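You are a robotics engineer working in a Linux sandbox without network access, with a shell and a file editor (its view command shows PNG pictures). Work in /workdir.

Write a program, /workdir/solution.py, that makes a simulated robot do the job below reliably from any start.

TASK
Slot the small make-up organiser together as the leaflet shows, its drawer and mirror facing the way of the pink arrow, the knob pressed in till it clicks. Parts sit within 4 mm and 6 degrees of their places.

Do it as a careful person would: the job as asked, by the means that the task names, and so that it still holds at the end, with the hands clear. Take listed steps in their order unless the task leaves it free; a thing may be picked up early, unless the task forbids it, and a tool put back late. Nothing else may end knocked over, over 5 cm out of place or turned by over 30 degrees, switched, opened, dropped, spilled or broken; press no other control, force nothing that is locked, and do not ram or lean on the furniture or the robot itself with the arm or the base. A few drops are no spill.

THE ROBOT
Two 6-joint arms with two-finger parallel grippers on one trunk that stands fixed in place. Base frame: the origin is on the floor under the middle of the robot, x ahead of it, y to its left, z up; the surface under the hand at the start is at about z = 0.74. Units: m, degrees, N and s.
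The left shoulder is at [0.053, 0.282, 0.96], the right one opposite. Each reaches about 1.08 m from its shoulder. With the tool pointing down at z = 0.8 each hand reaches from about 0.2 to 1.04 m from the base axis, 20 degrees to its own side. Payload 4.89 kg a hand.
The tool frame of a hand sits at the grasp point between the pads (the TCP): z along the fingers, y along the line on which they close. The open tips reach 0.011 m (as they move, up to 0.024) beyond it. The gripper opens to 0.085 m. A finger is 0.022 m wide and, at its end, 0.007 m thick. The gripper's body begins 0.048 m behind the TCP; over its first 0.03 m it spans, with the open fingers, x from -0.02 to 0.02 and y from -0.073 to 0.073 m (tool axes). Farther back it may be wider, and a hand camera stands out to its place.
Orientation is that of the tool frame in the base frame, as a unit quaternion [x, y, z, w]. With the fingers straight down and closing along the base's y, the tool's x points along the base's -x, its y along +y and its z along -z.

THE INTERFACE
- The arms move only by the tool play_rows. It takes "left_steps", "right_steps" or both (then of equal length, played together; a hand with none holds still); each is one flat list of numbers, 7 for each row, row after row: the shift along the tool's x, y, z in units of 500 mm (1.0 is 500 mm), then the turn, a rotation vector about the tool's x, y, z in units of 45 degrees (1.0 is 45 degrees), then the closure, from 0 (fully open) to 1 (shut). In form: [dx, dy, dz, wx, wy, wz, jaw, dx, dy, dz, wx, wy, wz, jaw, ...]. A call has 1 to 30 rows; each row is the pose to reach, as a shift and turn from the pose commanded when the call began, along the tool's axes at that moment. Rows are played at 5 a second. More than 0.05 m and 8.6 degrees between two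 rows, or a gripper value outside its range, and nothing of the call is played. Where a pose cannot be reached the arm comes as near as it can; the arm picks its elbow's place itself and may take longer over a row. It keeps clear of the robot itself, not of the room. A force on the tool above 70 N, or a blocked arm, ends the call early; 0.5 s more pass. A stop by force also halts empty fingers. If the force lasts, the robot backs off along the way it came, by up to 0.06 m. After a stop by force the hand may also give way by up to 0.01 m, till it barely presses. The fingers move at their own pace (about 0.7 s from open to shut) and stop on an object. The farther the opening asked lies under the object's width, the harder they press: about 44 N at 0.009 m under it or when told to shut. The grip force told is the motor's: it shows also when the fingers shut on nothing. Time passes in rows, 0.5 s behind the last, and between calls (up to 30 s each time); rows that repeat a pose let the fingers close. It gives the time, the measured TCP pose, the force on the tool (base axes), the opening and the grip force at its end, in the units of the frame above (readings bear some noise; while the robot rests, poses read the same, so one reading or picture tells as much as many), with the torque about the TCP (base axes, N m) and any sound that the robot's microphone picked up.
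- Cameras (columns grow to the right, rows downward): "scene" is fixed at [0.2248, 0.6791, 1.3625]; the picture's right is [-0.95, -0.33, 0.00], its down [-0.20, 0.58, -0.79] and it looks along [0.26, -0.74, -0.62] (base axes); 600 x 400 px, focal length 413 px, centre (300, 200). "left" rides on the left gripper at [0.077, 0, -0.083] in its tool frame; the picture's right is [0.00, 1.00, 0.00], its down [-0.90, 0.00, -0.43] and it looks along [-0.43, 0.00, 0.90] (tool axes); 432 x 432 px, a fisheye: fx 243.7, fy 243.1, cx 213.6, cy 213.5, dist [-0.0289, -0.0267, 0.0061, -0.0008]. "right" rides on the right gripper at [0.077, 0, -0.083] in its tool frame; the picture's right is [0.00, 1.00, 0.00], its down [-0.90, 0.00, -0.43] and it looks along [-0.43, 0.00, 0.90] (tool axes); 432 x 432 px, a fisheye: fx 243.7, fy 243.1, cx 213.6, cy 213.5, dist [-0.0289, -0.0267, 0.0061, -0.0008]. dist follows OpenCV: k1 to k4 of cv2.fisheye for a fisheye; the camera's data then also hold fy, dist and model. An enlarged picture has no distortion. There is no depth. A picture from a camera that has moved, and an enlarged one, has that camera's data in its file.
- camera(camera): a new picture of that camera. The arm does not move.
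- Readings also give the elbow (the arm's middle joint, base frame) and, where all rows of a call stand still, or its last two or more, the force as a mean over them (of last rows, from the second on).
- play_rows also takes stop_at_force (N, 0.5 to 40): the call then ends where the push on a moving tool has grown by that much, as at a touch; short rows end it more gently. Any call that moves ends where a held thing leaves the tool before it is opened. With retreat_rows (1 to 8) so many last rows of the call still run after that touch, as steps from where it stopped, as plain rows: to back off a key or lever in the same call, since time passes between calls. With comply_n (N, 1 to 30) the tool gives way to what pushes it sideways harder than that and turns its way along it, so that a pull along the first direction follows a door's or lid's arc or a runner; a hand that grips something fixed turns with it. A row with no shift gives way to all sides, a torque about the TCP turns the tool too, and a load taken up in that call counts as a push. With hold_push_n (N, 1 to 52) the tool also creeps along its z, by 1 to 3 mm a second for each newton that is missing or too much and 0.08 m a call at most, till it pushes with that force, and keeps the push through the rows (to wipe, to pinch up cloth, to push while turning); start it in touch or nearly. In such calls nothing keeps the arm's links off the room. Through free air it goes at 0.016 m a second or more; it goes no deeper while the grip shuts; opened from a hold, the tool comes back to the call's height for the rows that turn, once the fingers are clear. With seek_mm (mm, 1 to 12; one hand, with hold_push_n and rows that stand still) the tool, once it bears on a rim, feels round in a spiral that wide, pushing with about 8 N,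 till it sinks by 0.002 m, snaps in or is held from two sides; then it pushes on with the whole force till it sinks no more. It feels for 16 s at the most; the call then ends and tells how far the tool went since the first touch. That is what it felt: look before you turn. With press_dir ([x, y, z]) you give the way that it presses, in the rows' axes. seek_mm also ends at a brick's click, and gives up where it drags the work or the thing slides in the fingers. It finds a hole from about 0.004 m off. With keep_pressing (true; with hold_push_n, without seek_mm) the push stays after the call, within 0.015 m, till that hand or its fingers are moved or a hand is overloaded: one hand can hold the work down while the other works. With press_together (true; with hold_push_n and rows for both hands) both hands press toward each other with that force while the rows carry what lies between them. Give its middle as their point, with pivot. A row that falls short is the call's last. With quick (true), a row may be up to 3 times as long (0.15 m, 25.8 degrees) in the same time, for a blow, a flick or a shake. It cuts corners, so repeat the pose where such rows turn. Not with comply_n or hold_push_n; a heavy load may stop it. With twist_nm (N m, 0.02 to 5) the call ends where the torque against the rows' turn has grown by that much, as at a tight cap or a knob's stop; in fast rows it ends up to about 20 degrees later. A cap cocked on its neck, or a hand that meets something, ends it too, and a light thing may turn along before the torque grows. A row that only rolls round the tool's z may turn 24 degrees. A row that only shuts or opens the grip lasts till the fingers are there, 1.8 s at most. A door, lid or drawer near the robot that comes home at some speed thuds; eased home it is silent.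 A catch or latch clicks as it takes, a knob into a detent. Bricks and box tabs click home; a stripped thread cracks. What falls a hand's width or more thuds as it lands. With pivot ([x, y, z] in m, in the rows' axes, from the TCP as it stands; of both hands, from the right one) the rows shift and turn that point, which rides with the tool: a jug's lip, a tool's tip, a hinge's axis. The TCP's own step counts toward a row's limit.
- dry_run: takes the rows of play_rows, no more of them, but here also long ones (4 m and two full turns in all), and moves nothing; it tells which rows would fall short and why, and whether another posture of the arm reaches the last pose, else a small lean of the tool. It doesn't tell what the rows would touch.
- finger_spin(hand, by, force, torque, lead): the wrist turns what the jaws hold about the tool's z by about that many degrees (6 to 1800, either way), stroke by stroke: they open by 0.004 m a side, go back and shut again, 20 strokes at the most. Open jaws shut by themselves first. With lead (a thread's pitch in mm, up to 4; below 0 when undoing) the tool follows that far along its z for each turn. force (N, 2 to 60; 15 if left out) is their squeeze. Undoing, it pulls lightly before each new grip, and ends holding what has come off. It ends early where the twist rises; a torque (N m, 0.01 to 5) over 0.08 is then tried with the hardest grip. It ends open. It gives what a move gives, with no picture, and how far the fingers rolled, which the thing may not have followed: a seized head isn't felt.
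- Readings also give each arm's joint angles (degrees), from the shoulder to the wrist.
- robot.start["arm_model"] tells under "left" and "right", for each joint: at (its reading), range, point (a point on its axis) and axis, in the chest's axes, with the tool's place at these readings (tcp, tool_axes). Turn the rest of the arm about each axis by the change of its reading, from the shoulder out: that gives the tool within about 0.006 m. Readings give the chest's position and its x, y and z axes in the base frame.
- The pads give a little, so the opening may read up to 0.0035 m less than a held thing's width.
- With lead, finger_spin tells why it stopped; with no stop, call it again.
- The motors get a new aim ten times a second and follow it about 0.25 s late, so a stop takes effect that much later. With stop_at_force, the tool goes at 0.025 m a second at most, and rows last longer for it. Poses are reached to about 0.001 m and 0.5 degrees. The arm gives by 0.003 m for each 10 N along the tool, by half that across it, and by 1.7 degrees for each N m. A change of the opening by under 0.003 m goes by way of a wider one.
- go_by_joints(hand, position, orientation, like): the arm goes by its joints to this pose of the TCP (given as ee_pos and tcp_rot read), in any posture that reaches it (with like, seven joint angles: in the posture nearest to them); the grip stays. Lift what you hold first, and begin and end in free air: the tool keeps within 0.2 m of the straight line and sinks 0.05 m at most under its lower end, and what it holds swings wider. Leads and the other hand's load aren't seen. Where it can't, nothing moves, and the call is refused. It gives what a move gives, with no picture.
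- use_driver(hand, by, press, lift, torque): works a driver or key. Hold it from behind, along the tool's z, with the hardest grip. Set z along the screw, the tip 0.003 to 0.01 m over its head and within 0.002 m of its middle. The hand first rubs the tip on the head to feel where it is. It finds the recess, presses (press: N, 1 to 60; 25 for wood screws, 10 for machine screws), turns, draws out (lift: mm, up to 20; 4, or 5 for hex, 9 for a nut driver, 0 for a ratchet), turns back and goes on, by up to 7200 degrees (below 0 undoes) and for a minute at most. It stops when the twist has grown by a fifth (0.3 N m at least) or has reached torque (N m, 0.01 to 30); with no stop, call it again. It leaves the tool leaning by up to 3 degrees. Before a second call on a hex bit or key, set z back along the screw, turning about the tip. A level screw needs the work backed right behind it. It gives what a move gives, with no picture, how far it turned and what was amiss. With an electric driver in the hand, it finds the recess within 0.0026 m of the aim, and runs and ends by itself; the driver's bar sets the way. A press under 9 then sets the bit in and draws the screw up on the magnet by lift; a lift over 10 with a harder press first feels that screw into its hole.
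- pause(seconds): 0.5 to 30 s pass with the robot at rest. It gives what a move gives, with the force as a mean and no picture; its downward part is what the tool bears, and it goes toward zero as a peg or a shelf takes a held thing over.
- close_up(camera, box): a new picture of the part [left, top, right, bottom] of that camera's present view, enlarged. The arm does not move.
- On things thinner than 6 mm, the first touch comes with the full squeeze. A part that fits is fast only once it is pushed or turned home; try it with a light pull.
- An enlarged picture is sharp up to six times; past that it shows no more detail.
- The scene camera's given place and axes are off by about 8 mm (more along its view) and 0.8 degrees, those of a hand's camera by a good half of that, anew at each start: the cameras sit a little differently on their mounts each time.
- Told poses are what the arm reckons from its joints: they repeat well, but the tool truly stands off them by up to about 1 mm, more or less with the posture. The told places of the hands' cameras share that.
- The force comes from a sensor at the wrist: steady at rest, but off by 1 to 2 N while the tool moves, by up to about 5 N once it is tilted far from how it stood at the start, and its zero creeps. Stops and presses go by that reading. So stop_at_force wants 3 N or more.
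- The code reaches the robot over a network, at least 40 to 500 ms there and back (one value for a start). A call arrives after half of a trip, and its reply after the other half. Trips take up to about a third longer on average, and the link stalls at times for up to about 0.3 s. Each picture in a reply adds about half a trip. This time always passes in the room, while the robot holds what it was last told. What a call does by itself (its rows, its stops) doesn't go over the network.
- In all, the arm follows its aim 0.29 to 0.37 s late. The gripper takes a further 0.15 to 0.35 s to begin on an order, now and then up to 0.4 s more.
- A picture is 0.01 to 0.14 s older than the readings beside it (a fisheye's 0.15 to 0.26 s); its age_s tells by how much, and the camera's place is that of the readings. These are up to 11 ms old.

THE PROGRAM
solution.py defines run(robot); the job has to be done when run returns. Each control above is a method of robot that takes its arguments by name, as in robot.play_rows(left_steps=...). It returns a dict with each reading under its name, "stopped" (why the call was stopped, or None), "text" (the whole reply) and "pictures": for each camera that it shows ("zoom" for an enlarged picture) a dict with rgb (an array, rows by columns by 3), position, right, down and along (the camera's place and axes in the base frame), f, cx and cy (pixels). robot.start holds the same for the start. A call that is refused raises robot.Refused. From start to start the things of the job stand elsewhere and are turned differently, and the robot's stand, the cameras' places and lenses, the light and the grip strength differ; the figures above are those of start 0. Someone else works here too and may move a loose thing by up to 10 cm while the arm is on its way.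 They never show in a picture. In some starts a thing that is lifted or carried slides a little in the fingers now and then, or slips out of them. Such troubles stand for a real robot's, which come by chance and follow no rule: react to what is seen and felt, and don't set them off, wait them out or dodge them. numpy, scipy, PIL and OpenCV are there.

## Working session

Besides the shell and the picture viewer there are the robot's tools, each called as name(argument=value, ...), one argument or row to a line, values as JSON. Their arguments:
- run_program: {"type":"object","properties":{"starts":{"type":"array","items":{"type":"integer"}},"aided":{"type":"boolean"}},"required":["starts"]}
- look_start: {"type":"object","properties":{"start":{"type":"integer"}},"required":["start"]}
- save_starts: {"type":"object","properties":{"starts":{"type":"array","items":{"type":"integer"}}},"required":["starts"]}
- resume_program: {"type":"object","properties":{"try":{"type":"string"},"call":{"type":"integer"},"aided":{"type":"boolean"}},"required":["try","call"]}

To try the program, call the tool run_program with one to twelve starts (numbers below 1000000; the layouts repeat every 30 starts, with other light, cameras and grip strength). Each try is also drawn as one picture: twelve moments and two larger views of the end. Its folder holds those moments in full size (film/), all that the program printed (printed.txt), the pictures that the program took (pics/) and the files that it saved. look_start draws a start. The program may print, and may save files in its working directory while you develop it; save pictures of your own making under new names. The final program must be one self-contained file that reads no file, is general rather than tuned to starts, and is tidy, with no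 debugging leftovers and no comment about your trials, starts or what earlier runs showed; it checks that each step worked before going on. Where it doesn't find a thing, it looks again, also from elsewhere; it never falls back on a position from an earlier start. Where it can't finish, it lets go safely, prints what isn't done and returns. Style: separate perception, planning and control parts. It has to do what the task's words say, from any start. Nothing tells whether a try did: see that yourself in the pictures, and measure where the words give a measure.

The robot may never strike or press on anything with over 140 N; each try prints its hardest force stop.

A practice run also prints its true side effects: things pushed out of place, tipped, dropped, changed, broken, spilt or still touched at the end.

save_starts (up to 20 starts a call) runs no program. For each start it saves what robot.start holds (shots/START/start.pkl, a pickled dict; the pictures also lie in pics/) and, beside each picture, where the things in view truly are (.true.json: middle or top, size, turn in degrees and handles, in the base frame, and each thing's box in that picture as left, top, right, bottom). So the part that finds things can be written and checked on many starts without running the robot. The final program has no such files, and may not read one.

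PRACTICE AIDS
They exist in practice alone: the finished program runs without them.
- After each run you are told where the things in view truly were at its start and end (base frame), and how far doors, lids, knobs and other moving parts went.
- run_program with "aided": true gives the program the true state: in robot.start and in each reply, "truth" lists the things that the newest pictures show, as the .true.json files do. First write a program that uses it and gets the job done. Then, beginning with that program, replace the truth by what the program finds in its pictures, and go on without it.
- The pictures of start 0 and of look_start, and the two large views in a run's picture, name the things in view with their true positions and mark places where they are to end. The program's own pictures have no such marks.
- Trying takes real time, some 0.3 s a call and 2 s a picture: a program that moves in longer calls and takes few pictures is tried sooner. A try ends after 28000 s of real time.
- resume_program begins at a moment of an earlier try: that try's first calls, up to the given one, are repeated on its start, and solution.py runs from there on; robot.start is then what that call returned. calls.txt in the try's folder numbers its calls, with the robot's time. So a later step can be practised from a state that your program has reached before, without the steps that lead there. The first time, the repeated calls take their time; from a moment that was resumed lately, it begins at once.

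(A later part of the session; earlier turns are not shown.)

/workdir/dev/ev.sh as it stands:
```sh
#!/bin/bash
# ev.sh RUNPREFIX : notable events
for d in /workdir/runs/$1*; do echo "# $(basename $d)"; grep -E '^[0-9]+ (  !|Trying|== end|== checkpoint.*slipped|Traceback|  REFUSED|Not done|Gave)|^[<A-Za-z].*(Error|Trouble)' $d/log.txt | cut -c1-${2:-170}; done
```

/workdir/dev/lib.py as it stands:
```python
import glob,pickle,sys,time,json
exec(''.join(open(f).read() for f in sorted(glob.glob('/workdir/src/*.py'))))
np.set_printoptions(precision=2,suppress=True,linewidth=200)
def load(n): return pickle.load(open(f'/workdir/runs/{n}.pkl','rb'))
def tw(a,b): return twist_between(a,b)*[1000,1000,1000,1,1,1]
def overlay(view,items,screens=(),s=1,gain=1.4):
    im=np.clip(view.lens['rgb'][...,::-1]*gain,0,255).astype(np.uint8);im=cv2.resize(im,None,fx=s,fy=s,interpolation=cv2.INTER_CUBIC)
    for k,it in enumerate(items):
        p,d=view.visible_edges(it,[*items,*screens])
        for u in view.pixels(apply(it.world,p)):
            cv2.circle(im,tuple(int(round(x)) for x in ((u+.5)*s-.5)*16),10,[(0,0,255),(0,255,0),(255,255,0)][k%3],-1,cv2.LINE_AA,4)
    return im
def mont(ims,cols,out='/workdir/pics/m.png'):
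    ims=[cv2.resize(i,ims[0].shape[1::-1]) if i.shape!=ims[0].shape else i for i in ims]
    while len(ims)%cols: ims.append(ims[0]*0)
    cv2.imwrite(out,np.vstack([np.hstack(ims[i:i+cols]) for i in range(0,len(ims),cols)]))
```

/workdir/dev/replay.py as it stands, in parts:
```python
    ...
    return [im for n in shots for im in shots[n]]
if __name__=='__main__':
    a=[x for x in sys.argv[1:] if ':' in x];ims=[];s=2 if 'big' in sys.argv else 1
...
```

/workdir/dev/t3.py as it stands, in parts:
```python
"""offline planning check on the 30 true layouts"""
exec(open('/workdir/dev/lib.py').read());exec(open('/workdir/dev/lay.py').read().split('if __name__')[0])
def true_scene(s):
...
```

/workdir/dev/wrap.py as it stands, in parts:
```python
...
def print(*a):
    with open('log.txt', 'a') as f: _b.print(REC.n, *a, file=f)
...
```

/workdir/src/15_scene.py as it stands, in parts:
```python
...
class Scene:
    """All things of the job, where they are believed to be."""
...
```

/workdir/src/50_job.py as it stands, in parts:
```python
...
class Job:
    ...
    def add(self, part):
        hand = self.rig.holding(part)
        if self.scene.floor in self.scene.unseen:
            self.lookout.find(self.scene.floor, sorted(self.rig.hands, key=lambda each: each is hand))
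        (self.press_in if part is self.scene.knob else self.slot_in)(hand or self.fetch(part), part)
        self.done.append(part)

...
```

run_program(
  starts=[12,11,10,8,7,6,5,3],
  aided=true,
)

```text
start 12: the program ran to its end; ended at 786 s after 401 calls; force stops 0; side effects: none; picture: runs/016_start12/film.png
truly, at the start (base frame, m): white organiser floor middle [0.465, 0.045, 0.745], turned -90.0 degrees; low white side middle [0.478, 0.256, 0.789], turned -79.0 degrees; low white side middle [0.517, 0.264, 0.789], turned -79.0 degrees; tall white wall middle [0.556, 0.272, 0.82], turned -79.0 degrees; tall white wall middle [0.596, 0.28, 0.82], turned -79.0 degrees; pink pocket front middle [0.487, -0.14, 0.778], turned -91.0 degrees; lilac divider middle [0.563, -0.141, 0.789], turned -91.0 degrees; pink pocket front middle [0.525, -0.141, 0.778], turned -91.0 degrees; lilac divider middle [0.601, -0.142, 0.789], turned -91.0 degrees; long pink back middle [0.594, 0.048, 0.794], turned -84.0 degrees; small organiser drawer middle [0.348, -0.184, 0.762], turned -89.0 degrees; lilac drawer cover middle [0.375, 0.262, 0.752], turned -3.0 degrees; cat-ear mirror middle [0.449, -0.14, 0.779], turned -91.0 degrees; gold drawer knob middle [0.287, 0.216, 0.751], turned 132.0 degrees; narrow panel rack middle [0.525, -0.141, 0.754], turned -91.0 degrees; wide panel rack middle [0.537, 0.268, 0.754], turned -79.0 degrees
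truly, at the end (base frame, m): white organiser floor middle [0.464, 0.043, 0.745], turned -89.0 degrees; low white side middle [0.465, -0.065, 0.785], turned 1.0 degrees; low white side middle [0.463, 0.15, 0.785], turned 1.0 degrees; tall white wall middle [0.464, 0.0, 0.816], turned 1.0 degrees; tall white wall middle [0.463, 0.085, 0.816], turned 1.0 degrees; pink pocket front middle [0.411, -0.033, 0.774], turned -89.0 degrees; lilac divider middle [0.464, -0.032, 0.785], turned -89.0 degrees; pink pocket front middle [0.409, 0.117, 0.774], turned -90.0 degrees; lilac divider middle [0.463, 0.118, 0.785], turned -90.0 degrees; long pink back middle [0.521, 0.044, 0.798], turned 91.0 degrees; small organiser drawer middle [0.456, 0.042, 0.772], turned -89.0 degrees; lilac drawer cover middle [0.458, 0.043, 0.808], turned -89.0 degrees; cat-ear mirror middle [0.411, -0.111, 0.76], turned -43.0 degrees; gold drawer knob middle [0.287, 0.216, 0.751], turned 132.0 degrees; narrow panel rack middle [0.523, -0.141, 0.754], turned -90.0 degrees; wide panel rack middle [0.537, 0.268, 0.754], turned -79.0 degrees

start 11: the program ran to its end; ended at 513 s after 294 calls; force stops 0; side effects: none; picture: runs/016_start11/film.png
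truly, at the start (base frame, m): white organiser floor middle [0.399, -0.066, 0.745], turned -88.0 degrees; low white side middle [0.417, 0.16, 0.789], turned -85.0 degrees; low white side middle [0.456, 0.163, 0.789], turned -85.0 degrees; tall white wall middle [0.496, 0.167, 0.82], turned -85.0 degrees; tall white wall middle [0.536, 0.17, 0.82], turned -85.0 degrees; pink pocket front middle [0.442, -0.273, 0.778], turned -88.0 degrees; lilac divider middle [0.518, -0.271, 0.789], turned -88.0 degrees; pink pocket front middle [0.48, -0.272, 0.778], turned -88.0 degrees; lilac divider middle [0.556, -0.269, 0.789], turned -88.0 degrees; long pink back middle [0.547, -0.092, 0.794], turned -89.0 degrees; small organiser drawer middle [0.295, -0.261, 0.762], turned -97.0 degrees; lilac drawer cover middle [0.299, 0.163, 0.752], turned -28.0 degrees; cat-ear mirror middle [0.404, -0.275, 0.779], turned -88.0 degrees; gold drawer knob middle [0.358, -0.336, 0.751], turned 73.0 degrees; leaflet middle [0.699, -0.108, 0.873], turned -89.0 degrees; pink eyeshadow pan middle [0.594, -0.568, 0.747], turned -93.0 degrees
truly, at the end (base frame, m): white organiser floor middle [0.399, -0.067, 0.745], turned -88.0 degrees; low white side middle [0.403, -0.177, 0.785], turned 2.0 degrees; low white side middle [0.395, 0.041, 0.785], turned 2.0 degrees; tall white wall middle [0.401, -0.115, 0.816], turned 2.0 degrees; tall white wall middle [0.398, -0.022, 0.816], turned 3.0 degrees; pink pocket front middle [0.419, -0.24, 0.778], turned -88.0 degrees; lilac divider middle [0.402, -0.145, 0.787], turned -88.0 degrees; pink pocket front middle [0.342, 0.007, 0.774], turned -88.0 degrees; lilac divider middle [0.396, 0.009, 0.785], turned -88.0 degrees; long pink back middle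 [0.491, -0.064, 0.786], turned 3.0 degrees; small organiser drawer middle [0.295, -0.261, 0.762], turned -97.0 degrees; lilac drawer cover middle [0.274, -0.073, 0.751], turned 94.0 degrees; cat-ear mirror middle [0.404, -0.274, 0.779], turned -88.0 degrees; gold drawer knob middle [0.358, -0.336, 0.751], turned 73.0 degrees; long panel rack middle [0.545, -0.092, 0.752], turned -87.0 degrees; narrow panel rack middle [0.48, -0.272, 0.754], turned -88.0 degrees

start 10: the program ran to its end; ended at 166 s after 90 calls; force stops 0; side effects: none; picture: runs/016_start10/film.png
truly, at the start (base frame, m): white organiser floor middle [0.427, -0.015, 0.745], turned -95.0 degrees; low white side middle [0.422, 0.213, 0.789], turned -81.0 degrees; low white side middle [0.461, 0.219, 0.789], turned -81.0 degrees; tall white wall middle [0.501, 0.226, 0.82], turned -81.0 degrees; tall white wall middle [0.54, 0.232, 0.82], turned -81.0 degrees; pink pocket front middle [0.461, -0.212, 0.778], turned -85.0 degrees; lilac divider middle [0.537, -0.205, 0.789], turned -85.0 degrees; pink pocket front middle [0.499, -0.209, 0.778], turned -85.0 degrees; lilac divider middle [0.575, -0.202, 0.789], turned -85.0 degrees; long pink back middle [0.574, -0.019, 0.794], turned -95.0 degrees; small organiser drawer middle [0.291, -0.209, 0.762], turned -89.0 degrees; lilac drawer cover middle [0.316, 0.245, 0.752], turned -177.0 degrees; cat-ear mirror middle [0.423, -0.215, 0.779], turned -85.0 degrees; gold drawer knob middle [0.284, -0.276, 0.751], turned 103.0 degrees; wide panel rack middle [0.481, 0.222, 0.754], turned -81.0 degrees; narrow panel rack middle [0.499, -0.209, 0.754], turned -85.0 degrees
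truly, at the end (base frame, m): white organiser floor middle [0.427, -0.015, 0.745], turned -95.0 degrees; low white side middle [0.422, 0.213, 0.789], turned -81.0 degrees; low white side middle [0.461, 0.219, 0.789], turned -81.0 degrees; tall white wall middle [0.423, -0.057, 0.816], turned -5.0 degrees; tall white wall middle [0.43, 0.028, 0.816], turned -5.0 degrees; pink pocket front middle [0.461, -0.212, 0.778], turned -85.0 degrees; lilac divider middle [0.537, -0.205, 0.789], turned -85.0 degrees; pink pocket front middle [0.499, -0.209, 0.778], turned -85.0 degrees; lilac divider middle [0.575, -0.202, 0.789], turned -85.0 degrees; long pink back middle [0.574, -0.019, 0.794], turned -95.0 degrees; small organiser drawer middle [0.291, -0.209, 0.762], turned -89.0 degrees; lilac drawer cover middle [0.316, 0.245, 0.752], turned -177.0 degrees; cat-ear mirror middle [0.423, -0.215, 0.779], turned -85.0 degrees; gold drawer knob middle [0.284, -0.276, 0.751], turned 103.0 degrees; long panel rack middle [0.574, -0.019, 0.752], turned -95.0 degrees; wide panel rack middle [0.481, 0.222, 0.754], turned -81.0 degrees

start 8: the program ran to its end; ended at 124 s after 63 calls; force stops 0; side effects: none; picture: runs/016_start8/film.png
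truly, at the start (base frame, m): white organiser floor middle [0.456, 0.101, 0.745], turned -93.0 degrees; low white side middle [0.501, 0.343, 0.789], turned -92.0 degrees; low white side middle [0.541, 0.342, 0.789], turned -92.0 degrees; tall white wall middle [0.581, 0.341, 0.82], turned -92.0 degrees; tall white wall middle [0.621, 0.34, 0.82], turned -92.0 degrees; pink pocket front middle [0.538, -0.099, 0.778], turned -89.0 degrees; lilac divider middle [0.614, -0.098, 0.789], turned -89.0 degrees; pink pocket front middle [0.576, -0.098, 0.778], turned -89.0 degrees; lilac divider middle [0.652, -0.097, 0.789], turned -89.0 degrees; long pink back middle [0.621, 0.103, 0.794], turned -89.0 degrees; small organiser drawer middle [0.387, -0.104, 0.762], turned -105.0 degrees; lilac drawer cover middle [0.346, 0.325, 0.752], turned 144.0 degrees; cat-ear mirror middle [0.5, -0.1, 0.779], turned -89.0 degrees; gold drawer knob middle [0.498, -0.191, 0.751], turned 0.0 degrees; narrow panel rack middle [0.576, -0.098, 0.754], turned -89.0 degrees; wide panel rack middle [0.561, 0.341, 0.754], turned -92.0 degrees
truly, at the end (base frame, m): white organiser floor middle [0.456, 0.101, 0.745], turned -93.0 degrees; low white side middle [0.501, 0.343, 0.789], turned -92.0 degrees; low white side middle [0.541, 0.342, 0.789], turned -92.0 degrees; tall white wall middle [0.581, 0.334, 0.82], turned -92.0 degrees; tall white wall middle [0.621, 0.34, 0.82], turned -92.0 degrees; pink pocket front middle [0.538, -0.099, 0.778], turned -89.0 degrees; lilac divider middle [0.614, -0.098, 0.789], turned -89.0 degrees; pink pocket front middle [0.576, -0.098, 0.778], turned -89.0 degrees; lilac divider middle [0.652, -0.097, 0.789], turned -89.0 degrees; long pink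 back middle [0.621, 0.103, 0.794], turned -89.0 degrees; small organiser drawer middle [0.387, -0.104, 0.762], turned -105.0 degrees; lilac drawer cover middle [0.346, 0.325, 0.752], turned 144.0 degrees; cat-ear mirror middle [0.5, -0.1, 0.779], turned -89.0 degrees; gold drawer knob middle [0.498, -0.191, 0.751], turned 0.0 degrees; wide panel rack middle [0.561, 0.341, 0.754], turned -92.0 degrees; green muslin cloth middle [0.658, 0.519, 0.757], its own corners [[0.662, 0.617, 0.742], [0.725, 0.599, 0.741], [0.774, 0.467, 0.753], [0.566, 0.506, 0.744]], 31% lying open

start 7: the program ran to its end; ended at 339 s after 197 calls; force stops 0; side effects: none; picture: runs/016_start7/film.png
truly, at the start (base frame, m): white organiser floor middle [0.414, -0.121, 0.745], turned -98.0 degrees; low white side middle [0.427, 0.139, 0.789], turned -83.0 degrees; low white side middle [0.466, 0.144, 0.789], turned -83.0 degrees; tall white wall middle [0.506, 0.149, 0.82], turned -83.0 degrees; tall white wall middle [0.546, 0.154, 0.82], turned -83.0 degrees; pink pocket front middle [0.45, -0.322, 0.778], turned -87.0 degrees; lilac divider middle [0.526, -0.318, 0.789], turned -87.0 degrees; pink pocket front middle [0.488, -0.32, 0.778], turned -87.0 degrees; lilac divider middle [0.564, -0.316, 0.789], turned -87.0 degrees; long pink back middle [0.553, -0.099, 0.794], turned -94.0 degrees; small organiser drawer middle [0.304, -0.326, 0.762], turned -76.0 degrees; lilac drawer cover middle [0.301, 0.18, 0.752], turned -151.0 degrees; cat-ear mirror middle [0.412, -0.323, 0.779], turned -87.0 degrees; gold drawer knob middle [0.42, 0.031, 0.751], turned 127.0 degrees; leaflet middle [0.727, -0.072, 0.873], turned -87.0 degrees; narrow panel rack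 middle [0.488, -0.32, 0.754], turned -87.0 degrees
truly, at the end (base frame, m): white organiser floor middle [0.415, -0.122, 0.745], turned -98.0 degrees; low white side middle [0.401, -0.229, 0.785], turned -8.0 degrees; low white side middle [0.332, 0.055, 0.748], turned -88.0 degrees; tall white wall middle [0.409, -0.167, 0.816], turned -8.0 degrees; tall white wall middle [0.42, -0.085, 0.816], turned -8.0 degrees; pink pocket front middle [0.45, -0.322, 0.778], turned -87.0 degrees; lilac divider middle [0.526, -0.318, 0.789], turned -87.0 degrees; pink pocket front middle [0.488, -0.32, 0.778], turned -87.0 degrees; lilac divider middle [0.564, -0.316, 0.789], turned -87.0 degrees; long pink back middle [0.553, -0.099, 0.794], turned -94.0 degrees; small organiser drawer middle [0.304, -0.326, 0.762], turned -76.0 degrees; lilac drawer cover middle [0.3, -0.004, 0.76], turned -123.0 degrees; cat-ear mirror middle [0.433, -0.132, 0.875], turned -98.0 degrees; gold drawer knob middle [0.448, 0.012, 0.748], turned -70.0 degrees; knob holder middle [0.276, -0.175, 0.746], turned -90.0 degrees; narrow panel rack middle [0.488, -0.32, 0.754], turned -87.0 degrees

start 6: the program ran to its end; ended at 271 s after 149 calls; force stops 0; side effects: none; picture: runs/016_start6/film.png
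truly, at the start (base frame, m): white organiser floor middle [0.41, -0.019, 0.745], turned -91.0 degrees; low white side middle [0.466, 0.2, 0.789], turned -89.0 degrees; low white side middle [0.506, 0.201, 0.789], turned -89.0 degrees; tall white wall middle [0.546, 0.202, 0.82], turned -89.0 degrees; tall white wall middle [0.586, 0.203, 0.82], turned -89.0 degrees; pink pocket front middle [0.44, -0.205, 0.778], turned -90.0 degrees; lilac divider middle [0.516, -0.205, 0.789], turned -90.0 degrees; pink pocket front middle [0.478, -0.205, 0.778], turned -90.0 degrees; lilac divider middle [0.554, -0.205, 0.789], turned -90.0 degrees; long pink back middle [0.53, -0.008, 0.794], turned -86.0 degrees; small organiser drawer middle [0.284, -0.217, 0.762], turned -89.0 degrees; lilac drawer cover middle [0.304, 0.218, 0.752], turned 114.0 degrees; cat-ear mirror middle [0.402, -0.205, 0.779], turned -90.0 degrees; gold drawer knob middle [0.398, -0.288, 0.751], turned -156.0 degrees; wide panel rack middle [0.526, 0.202, 0.754], turned -89.0 degrees; long panel rack middle [0.53, -0.008, 0.752], turned -86.0 degrees
truly, at the end (base frame, m): white organiser floor middle [0.41, -0.019, 0.745], turned -91.0 degrees; low white side middle [0.389, -0.019, 0.767], turned -1.0 degrees; low white side middle [0.506, 0.201, 0.789], turned -89.0 degrees; tall white wall middle [0.408, -0.067, 0.816], turned -1.0 degrees; tall white wall middle [0.411, 0.029, 0.816], turned -1.0 degrees; pink pocket front middle [0.44, -0.205, 0.778], turned -90.0 degrees; lilac divider middle [0.516, -0.205, 0.789], turned -90.0 degrees; pink pocket front middle [0.478, -0.205, 0.778], turned -90.0 degrees; lilac divider middle [0.554, -0.205, 0.789], turned -90.0 degrees; long pink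 back middle [0.478, -0.008, 0.804], turned 6.0 degrees; small organiser drawer middle [0.284, -0.217, 0.762], turned -89.0 degrees; lilac drawer cover middle [0.304, 0.218, 0.752], turned 114.0 degrees; cat-ear mirror middle [0.402, -0.205, 0.779], turned -90.0 degrees; gold drawer knob middle [0.398, -0.288, 0.751], turned -156.0 degrees; wide panel rack middle [0.526, 0.202, 0.754], turned -89.0 degrees; narrow panel rack middle [0.478, -0.205, 0.754], turned -90.0 degrees

start 5: the program ran to its end; ended at 268 s after 153 calls; force stops 0; side effects: none; picture: runs/016_start5/film.png
truly, at the start (base frame, m): white organiser floor middle [0.432, -0.003, 0.745], turned -88.0 degrees; low white side middle [0.459, 0.218, 0.789], turned -79.0 degrees; low white side middle [0.498, 0.225, 0.789], turned -79.0 degrees; tall white wall middle [0.537, 0.233, 0.82], turned -79.0 degrees; tall white wall middle [0.577, 0.24, 0.82], turned -79.0 degrees; pink pocket front middle [0.475, -0.228, 0.778], turned -89.0 degrees; lilac divider middle [0.551, -0.227, 0.789], turned -89.0 degrees; pink pocket front middle [0.513, -0.227, 0.778], turned -89.0 degrees; lilac divider middle [0.589, -0.226, 0.789], turned -89.0 degrees; long pink back middle [0.582, -0.004, 0.794], turned -92.0 degrees; small organiser drawer middle [0.337, -0.193, 0.762], turned -96.0 degrees; lilac drawer cover middle [0.343, 0.248, 0.752], turned -18.0 degrees; cat-ear mirror middle [0.437, -0.229, 0.779], turned -89.0 degrees; gold drawer knob middle [0.299, 0.0, 0.751], turned 69.0 degrees; leaflet middle [0.726, 0.033, 0.873], turned -91.0 degrees; wide panel rack middle [0.518, 0.229, 0.754], turned -79.0 degrees
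truly, at the end (base frame, m): white organiser floor middle [0.432, -0.003, 0.745], turned -88.0 degrees; low white side middle [0.459, 0.221, 0.789], turned -79.0 degrees; low white side middle [0.498, 0.225, 0.789], turned -79.0 degrees; tall white wall middle [0.433, -0.05, 0.816], turned 2.0 degrees; tall white wall middle [0.458, 0.114, 0.799], turned -5.0 degrees; pink pocket front middle [0.475, -0.228, 0.778], turned -89.0 degrees; lilac divider middle [0.551, -0.227, 0.789], turned -89.0 degrees; pink pocket front middle [0.513, -0.228, 0.778], turned -89.0 degrees; lilac divider middle [0.48, -0.015, 0.845], turned -74.0 degrees; long pink back middle [0.582, -0.004, 0.794], turned -92.0 degrees; small organiser drawer middle [0.419, 0.02, 0.789], turned -75.0 degrees; lilac drawer cover middle [0.343, 0.248, 0.752], turned -18.0 degrees; cat-ear mirror middle [0.437, -0.229, 0.779], turned -89.0 degrees; gold drawer knob middle [0.299, 0.0, 0.751], turned 69.0 degrees; leaflet middle [0.726, 0.033, 0.873], turned -91.0 degrees; wide panel rack middle [0.518, 0.229, 0.754], turned -79.0 degrees

start 3: the program ran to its end; ended at 242 s after 132 calls; force stops 0; side effects: none; picture: runs/016_start3/film.png
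truly, at the start (base frame, m): white organiser floor middle [0.415, -0.005, 0.745], turned -90.0 degrees; low white side middle [0.462, 0.218, 0.789], turned -96.0 degrees; low white side middle [0.502, 0.214, 0.789], turned -96.0 degrees; tall white wall middle [0.541, 0.21, 0.82], turned -96.0 degrees; tall white wall middle [0.581, 0.205, 0.82], turned -96.0 degrees; pink pocket front middle [0.455, -0.198, 0.778], turned -85.0 degrees; lilac divider middle [0.531, -0.191, 0.789], turned -85.0 degrees; pink pocket front middle [0.493, -0.194, 0.778], turned -85.0 degrees; lilac divider middle [0.569, -0.187, 0.789], turned -85.0 degrees; long pink back middle [0.558, -0.005, 0.794], turned -84.0 degrees; small organiser drawer middle [0.283, -0.2, 0.762], turned -100.0 degrees; lilac drawer cover middle [0.346, 0.244, 0.752], turned 16.0 degrees; cat-ear mirror middle [0.417, -0.201, 0.779], turned -85.0 degrees; gold drawer knob middle [0.323, -0.296, 0.751], turned -152.0 degrees; green muslin cloth middle [0.608, 0.419, 0.757], its own corners [[0.612, 0.517, 0.742], [0.675, 0.499, 0.741], [0.724, 0.367, 0.753], [0.516, 0.406, 0.744]], 31% lying open; wide panel rack middle [0.521, 0.212, 0.754], turned -96.0 degrees
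truly, at the end (base frame, m): white organiser floor middle [0.415, -0.005, 0.745], turned -90.0 degrees; low white side middle [0.422, 0.122, 0.762], turned -49.0 degrees; low white side middle [0.502, 0.214, 0.789], turned -96.0 degrees; tall white wall middle [0.522, 0.058, 0.796], turned 179.0 degrees; tall white wall middle [0.581, 0.205, 0.82], turned -96.0 degrees; pink pocket front middle [0.455, -0.198, 0.778], turned -85.0 degrees; lilac divider middle [0.531, -0.191, 0.789], turned -85.0 degrees; pink pocket front middle [0.493, -0.194, 0.778], turned -85.0 degrees; lilac divider middle [0.569, -0.187, 0.789], turned -85.0 degrees; long pink back middle [0.56, -0.005, 0.794], turned -85.0 degrees; small organiser drawer middle [0.283, -0.2, 0.762], turned -100.0 degrees; lilac drawer cover middle [0.393, 0.029, 0.767], turned -74.0 degrees; cat-ear mirror middle [0.417, -0.201, 0.779], turned -85.0 degrees; gold drawer knob middle [0.323, -0.296, 0.751], turned -152.0 degrees; long panel rack middle [0.558, -0.005, 0.752], turned -85.0 degrees; narrow panel rack middle [0.493, -0.194, 0.754], turned -85.0 degrees
```

```bash
cd /workdir; dev/ev.sh 016 150 | grep -v Traceback | grep -v '<run_path>'; grep -h ' down ' runs/016_start12/log.txt | cut -c1-100; cat > dev/cases.py <<'EOF'
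exec(open('/workdir/dev/lib.py').read())
def cases():
    out=[]
    for f in sorted(glob.glob('/workdir/runs/*/cases.pkl')):
        for c in pickle.load(open(f,'rb')): c['run']=f.split('/')[-2];out.append(c)
    return out
def scene_of(state):
    sc=Scene();by={t.name:t for t in sc.things};sc.unseen=set()
    for n,(local,parent,unseen) in state['things'].items():
        by[n].local,by[n].parent=local,by.get(parent)
        if unseen: sc.unseen.add(by[n])
    return sc,by
def bright(rgb): return np.clip(rgb[...,::-1]*(220/max(60,np.percentile(rgb,98))),0,255).astype(np.uint8).copy()
if __name__=='__main__' and sys.argv[0].endswith('cases.py'):
    ims=[]
    for k,c in enumerate(cases()):
        im=bright(c['views'][len(c['views'])//2][0]['rgb']);cv2.putText(im,f"{k} {c['run'][4:]} {c['name']} n={len(c['views'])}",(4,16),0,.55,(0,255,255));ims.append(cv2.resize(im,(360,360),interpolation=cv2.INTER_AREA))
    mont(ims,5)
EOF
python3 dev/cases.py
```

```text
# 016_start10
89   ! t=164.5 heard: thud
89   ! t=164.5 stopped in row 21 (left hand): the held thing left the tool; the commanded pose is now the measured one
89 Trying again: the left arm did not get where it was sent.
RuntimeError: slipped out
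90 == end call 90 t=165.9 real 227 cpu 30
# 016_start11
225   ! t=404.7 heard: thud
294 == end call 294 t=513.2 real 745 cpu 55
# 016_start12
346 Trying again: the floor is not where it was.
401 == end call 401 t=785.2 real 1343 cpu 103
# 016_start3
64   ! t=122.9 heard: thud
91   ! t=171.5 heard: thud
117   ! t=220.5 heard: thud
132 == end call 132 t=241.2 real 298 cpu 28
# 016_start5
82   ! t=149.6 heard: thud
137   ! t=244.7 heard: thud
153 == end call 153 t=268.0 real 359 cpu 30
# 016_start6
106   ! t=197.1 heard: thud
149 == end call 149 t=270.4 real 376 cpu 35
# 016_start7
126   ! t=222.3 heard: thud
197 == end call 197 t=339.0 real 474 cpu 37
# 016_start8
62   ! t=122.2 stopped in row 1 (left hand): the held thing left the tool; the commanded pose is now the measured one
62 Trying again: the left arm did not get where it was sent.
RuntimeError: slipped out
63 == end call 63 t=123.8 real 174 cpu 26
67 down [ 0.01 -0.84  8.53 -0.29 -0.07 -0.2 ] True [ 0.2  0.  -0.7]
72 down [0.21 0.01 0.7  0.09 0.07 0.13] True [ 0.6 -0.4  0.8]
93 down [-0.37  0.11  0.43  0.05  0.08  0.17] True [ 0.8 -0.3  0.6]
115 down [ 0.67 -0.31  0.2  -0.29  0.07  0.06] True [ 1.2 -0.5  0.3]
137 down [0.13 0.4  0.18 0.12 0.08 0.31] True [ 1.  -0.5  0.3]
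161 down [-0.11  0.83  0.15 -0.03  0.02  0.09] True [ 0.5 -0.1  1.5]
181 down [  0.5   -0.42 111.41   0.06  -0.23  -0.12] False [0.6 0.  0.9]
187 down [0.2  0.97 0.81 0.17 0.06 0.29] True [0.5 0.1 1.7]
210 down [-0.09 -0.05 -0.03  0.18  0.04 -0.13] True [0.5 0.1 1.4]
233 down [-0.    0.73  6.45  0.43 -0.   -0.08] True [ 0.6 -0.4  0.3]
238 down [-0.06  1.07  7.63  0.14 -0.02 -0.02] True [0.1 0.  0.5]
243 down [ 0.63  0.61  7.07  0.16 -0.26 -0.08] True [ 0.6 -0.2  0.4]
248 down [ 0.16 -0.75  0.54 -0.05 -0.1  -0.03] True [0.4 0.4 1.4]
272 down [-0.09  0.7  -0.53  0.17  0.07  0.18] True [ 1.3 -0.9  0.6]
298 down [-0.5  -0.32 -1.22 -0.04 -0.08  0.1 ] True [0.6 0.  1.5]
323 down [ 0.59  0.26  5.33 -0.06 -0.06 -0.23] True [ 1.1 -1.5  1. ]
327 down [ -0.41  -1.32 117.3   -0.11 -20.84   0.2 ] False [ 1.4 -0.9 -0.6]
333 down [ 0.41  0.43  5.12 -0.03  0.19 -0.27] True [ 1.1 -1.3  0.8]
337 down [ -1.14  -0.49 118.13   0.15 -21.03  -0.08] False [ 1.2 -1.1 -1.1]
343 down [-0.48 -0.61 30.75  0.09 -0.18 -0.17] True [ 0.9 -0.8 -0.3]
366 down [ 0.2   0.37 -0.16 -0.15 -0.02 -0.1 ] True [1.6 0.3 0.4]
```

View /workdir/pics/m.png

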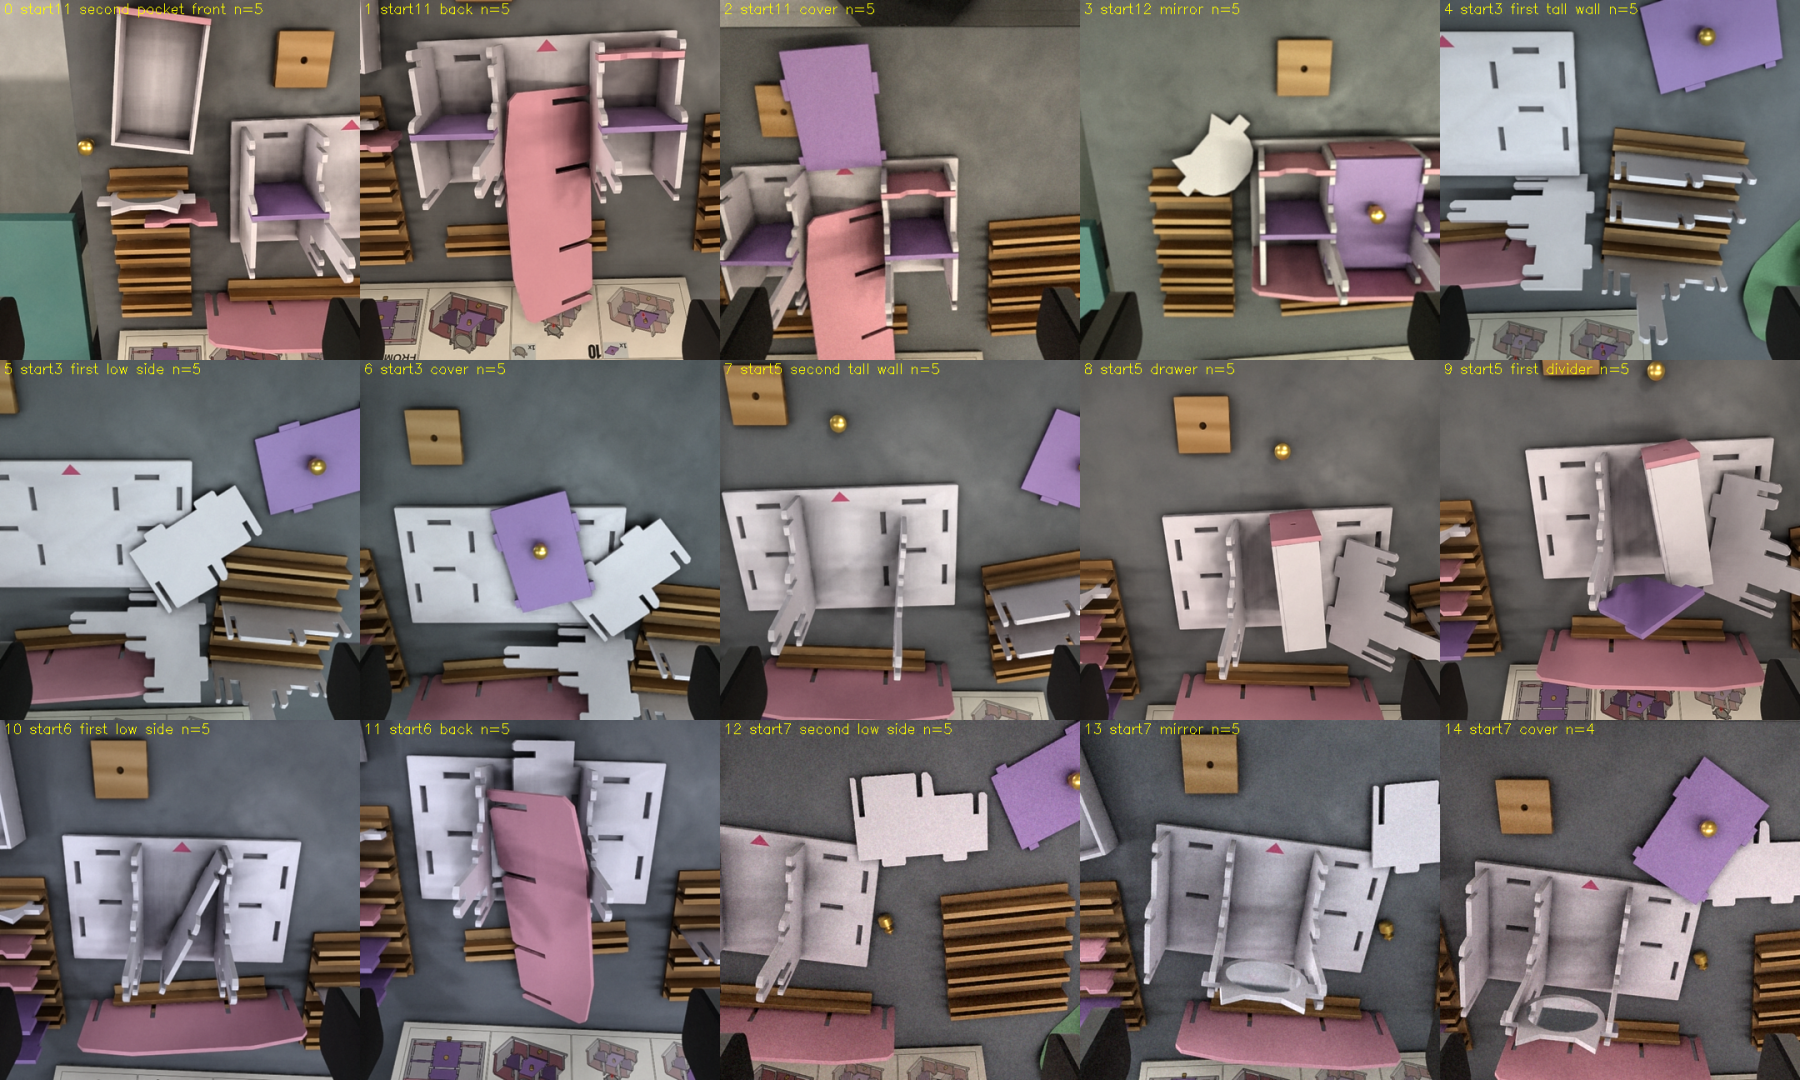

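```bash
cd /workdir && awk '($1>=226 && $1<=251) || ($1>=316 && $1<=372)' runs/016_start12/log.txt | cut -c1-190 | grep -v dry; python3 - <<'EOF'
import pickle,numpy as np
def records(run):
    f=open(f'/workdir/runs/{run}/rec.pkl','rb');out=[]
    while True:
        try: out.append(pickle.load(f))
        except Exception: return out
R=records('016_start12')
for i in list(range(226,250)):
    n,k,r=R[i]
    if n=='play_rows': print(i,r['right_ee_pos'],r['right_tcp_rot'],(np.array(k['right_steps'][-7:-1])*[500,500,500,45,45,45]).round(2),(r['stopped'] or '')[:200 if i==233 else 20])
EOF
```

```text
230    fits [0.84, 0.66, 1.0, 0.9]
230 measure floor [ 0.09 -0.63  0.61 -0.02] part [ 0.98  0.47  0.16 -0.08 -0.02 -0.09] miss [ 1.05  1.78 88.24 -0.13  0.08 -0.08]
233 down [-0.    0.73  6.45  0.43 -0.   -0.08] True [ 0.6 -0.4  0.3]
236    fits [0.77, 0.85, 0.9, 0.57]
236 measure floor [-0.07  0.64 -0.77 -0.04] part [-0.87  0.04 -0.25 -0.02  0.58  0.02] miss [-0.76  0.18  7.03  0.39  0.55 -0.02]
238 down [-0.06  1.07  7.63  0.14 -0.02 -0.02] True [0.1 0.  0.5]
241    fits [0.76, 0.86, 1.0, 0.51]
241 measure floor [0.32 0.41 0.08 0.24] part [ 0.13  0.07 -0.02 -0.   -0.26  0.02] miss [-0.47  0.41  7.47  0.16 -0.26 -0.24]
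243 down [ 0.63  0.61  7.07  0.16 -0.26 -0.08] True [ 0.6 -0.2  0.4]
246    fits [0.65, 0.87, 1.0, 0.8]
246 measure floor [ 0.75  0.42 -0.17  0.04] part [-0.85 -0.14 -0.32 -0.03  0.82  0.  ] miss [-1.01 -0.    6.94  0.11  0.55 -0.11]
248 down [ 0.16 -0.75  0.54 -0.05 -0.1  -0.03] True [0.4 0.4 1.4]
251    fits [0.68, 0.87, 0.94, 0.27]
251 measure floor [ 1.43 -0.7   0.3   0.03] part [ 0.12  0.04  0.05  0.01 -0.13  0.04] miss [-1.17 -0.06  0.28 -0.04 -0.22 -0.02]
320    fits [0.71, 0.74, 0.83, 0.45]
320 measure floor [-1.19 -2.13  0.09 -0.05] part [-0.7  -0.08  0.34 -0.01  0.39 -0.11] miss [ -0.04   1.44 129.7    0.15 -20.36  -0.15]
323 down [ 0.59  0.26  5.33 -0.06 -0.06 -0.23] True [ 1.1 -1.5  1. ]
326    fits [0.74, 0.61, 0.89, 0.78]
326 measure floor [-0.47 -0.02  0.3   0.13] part [-1.71 -0.07  1.1  -0.06  5.89  0.09] miss [-0.58  0.2   6.12 -0.07  5.92 -0.27]
327 down [ -0.41  -1.32 117.3   -0.11 -20.84   0.2 ] False [ 1.4 -0.9 -0.6]
330    fits [0.75, 0.8, 0.82, 0.52]
330 measure floor [-0.06 -0.97 -0.14 -0.02] part [ 0.19 -0.2  -1.05 -0.45  0.08  0.11] miss [  0.06  -0.39 116.53  -0.63 -20.82   0.26]
333 down [ 0.41  0.43  5.12 -0.03  0.19 -0.27] True [ 1.1 -1.3  0.8]
336    fits [0.78, 0.74, 0.79, 0.8]
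336 measure floor [-0.78  0.27  0.28  0.12] part [-1.85  0.19  1.13  0.02  6.18  0.09] miss [-0.6   0.3   5.98  0.08  6.43 -0.3 ]
337 down [ -1.14  -0.49 118.13   0.15 -21.03  -0.08] False [ 1.2 -1.1 -1.1]
340    fits [0.77, 0.78, 0.83, 0.41]
340 measure floor [ 0.28  0.01 -0.29  0.01] part [ 0.44 -0.08 -0.93 -0.13 -0.44  0.15] miss [ -0.86  -0.39 117.72  -0.08 -21.54   0.04]
343 down [-0.48 -0.61 30.75  0.09 -0.18 -0.17] True [ 0.9 -0.8 -0.3]
346    fits [0.72, 0.3, 0.8, 0.69]
346 measure floor [-0.36  0.14 -0.18  0.2 ] part [-0.4   0.36  0.22  0.1   1.71  0.1 ] miss [-0.45 -0.48 31.14  0.26  1.6  -0.27]
346 Trying again: the floor is not where it was.
355 search right floor 0.45 0.68 [461.0 42.9 750.8 yaw -89.2 tilt 0.0] [1.19, 0.8, 0.86, 0.77]
363    fits [0.77, 0.8, 0.84, 0.47]
363 measure floor [-0.11  1.96 -0.06 -0.27] part [ 0.08 -0.03 -0.15  0.29 -0.28  0.17] miss [ -0.09  -1.38 129.93   0.64 -21.19   0.54]
366 down [ 0.2   0.37 -0.16 -0.15 -0.02 -0.1 ] True [1.6 0.3 0.4]
369    fits [0.74, 0.82, 0.72, 0.75]
369 measure floor [ 0.2  -0.06  0.05 -0.08] part [ 0.09  0.07  0.29 -0.06  0.17  0.06] miss [ 0.07  0.53  0.08 -0.26  0.13  0.05]
226 [0.4115, -0.0309, 0.9746] [0.708, -0.706, -0.002, 0.001] [-1.0854e+02  7.6440e+01 -1.2823e+02  7.4000e-01 -6.0000e-02 -4.8000e-01] 
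227 [0.4125, -0.0316, 0.8898] [0.708, -0.706, -0.001, 0.0] [ 2.800e-01 -3.000e-01  8.429e+01  1.200e-01  5.000e-02 -1.000e-02] 
231 [0.4116, -0.0309, 0.8945] [0.708, -0.706, -0.002, 0.001] [-0.88  1.14 -4.7   0.06 -0.02 -0.07] 
232 [0.4111, -0.0303, 0.8123] [0.708, -0.706, 0.003, -0.003] [-1.300e-01  4.000e-01  8.268e+01  1.500e-01  4.000e-02 -4.000e-02] 
233 [0.4109, -0.0305, 0.808] [0.708, -0.706, 0.003, -0.003] [1.000e-02 2.000e-02 1.441e+01 0.000e+00 0.000e+00 0.000e+00] stopped in row 4 (right hand): the force on the tool changed by as much as was asked; the commanded pose now lies on the row's line, as far along as the tool got
237 [0.4114, -0.0313, 0.8142] [0.708, -0.706, 0.006, 0.002] [ 0.07 -0.71 -5.33  0.05  0.55  0.06] 
238 [0.412, -0.0307, 0.8086] [0.708, -0.706, 0.005, 0.002] [-4.400e-01  2.300e-01  1.662e+01 -1.100e-01 -5.000e-02 -1.000e-02] stopped in row 4 (ri
242 [0.4112, -0.0314, 0.8148] [0.708, -0.706, 0.006, 0.001] [ 1.02  0.08 -5.59 -0.05 -0.21 -0.23] 
243 [0.4122, -0.0318, 0.8082] [0.709, -0.705, 0.005, 0.002] [-0.12 -0.89 17.07 -0.16 -0.13 -0.12] stopped in row 4 (ri
247 [0.4121, -0.0317, 0.814] [0.709, -0.705, 0.005, 0.002] [ 0.56  0.15 -5.59  0.05  0.68  0.  ] 
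248 [0.4116, -0.0324, 0.8018] [0.71, -0.705, 0.008, 0.007] [ 0.07  0.65 16.35 -0.06  0.27 -0.06] stopped in row 7 (ri
```

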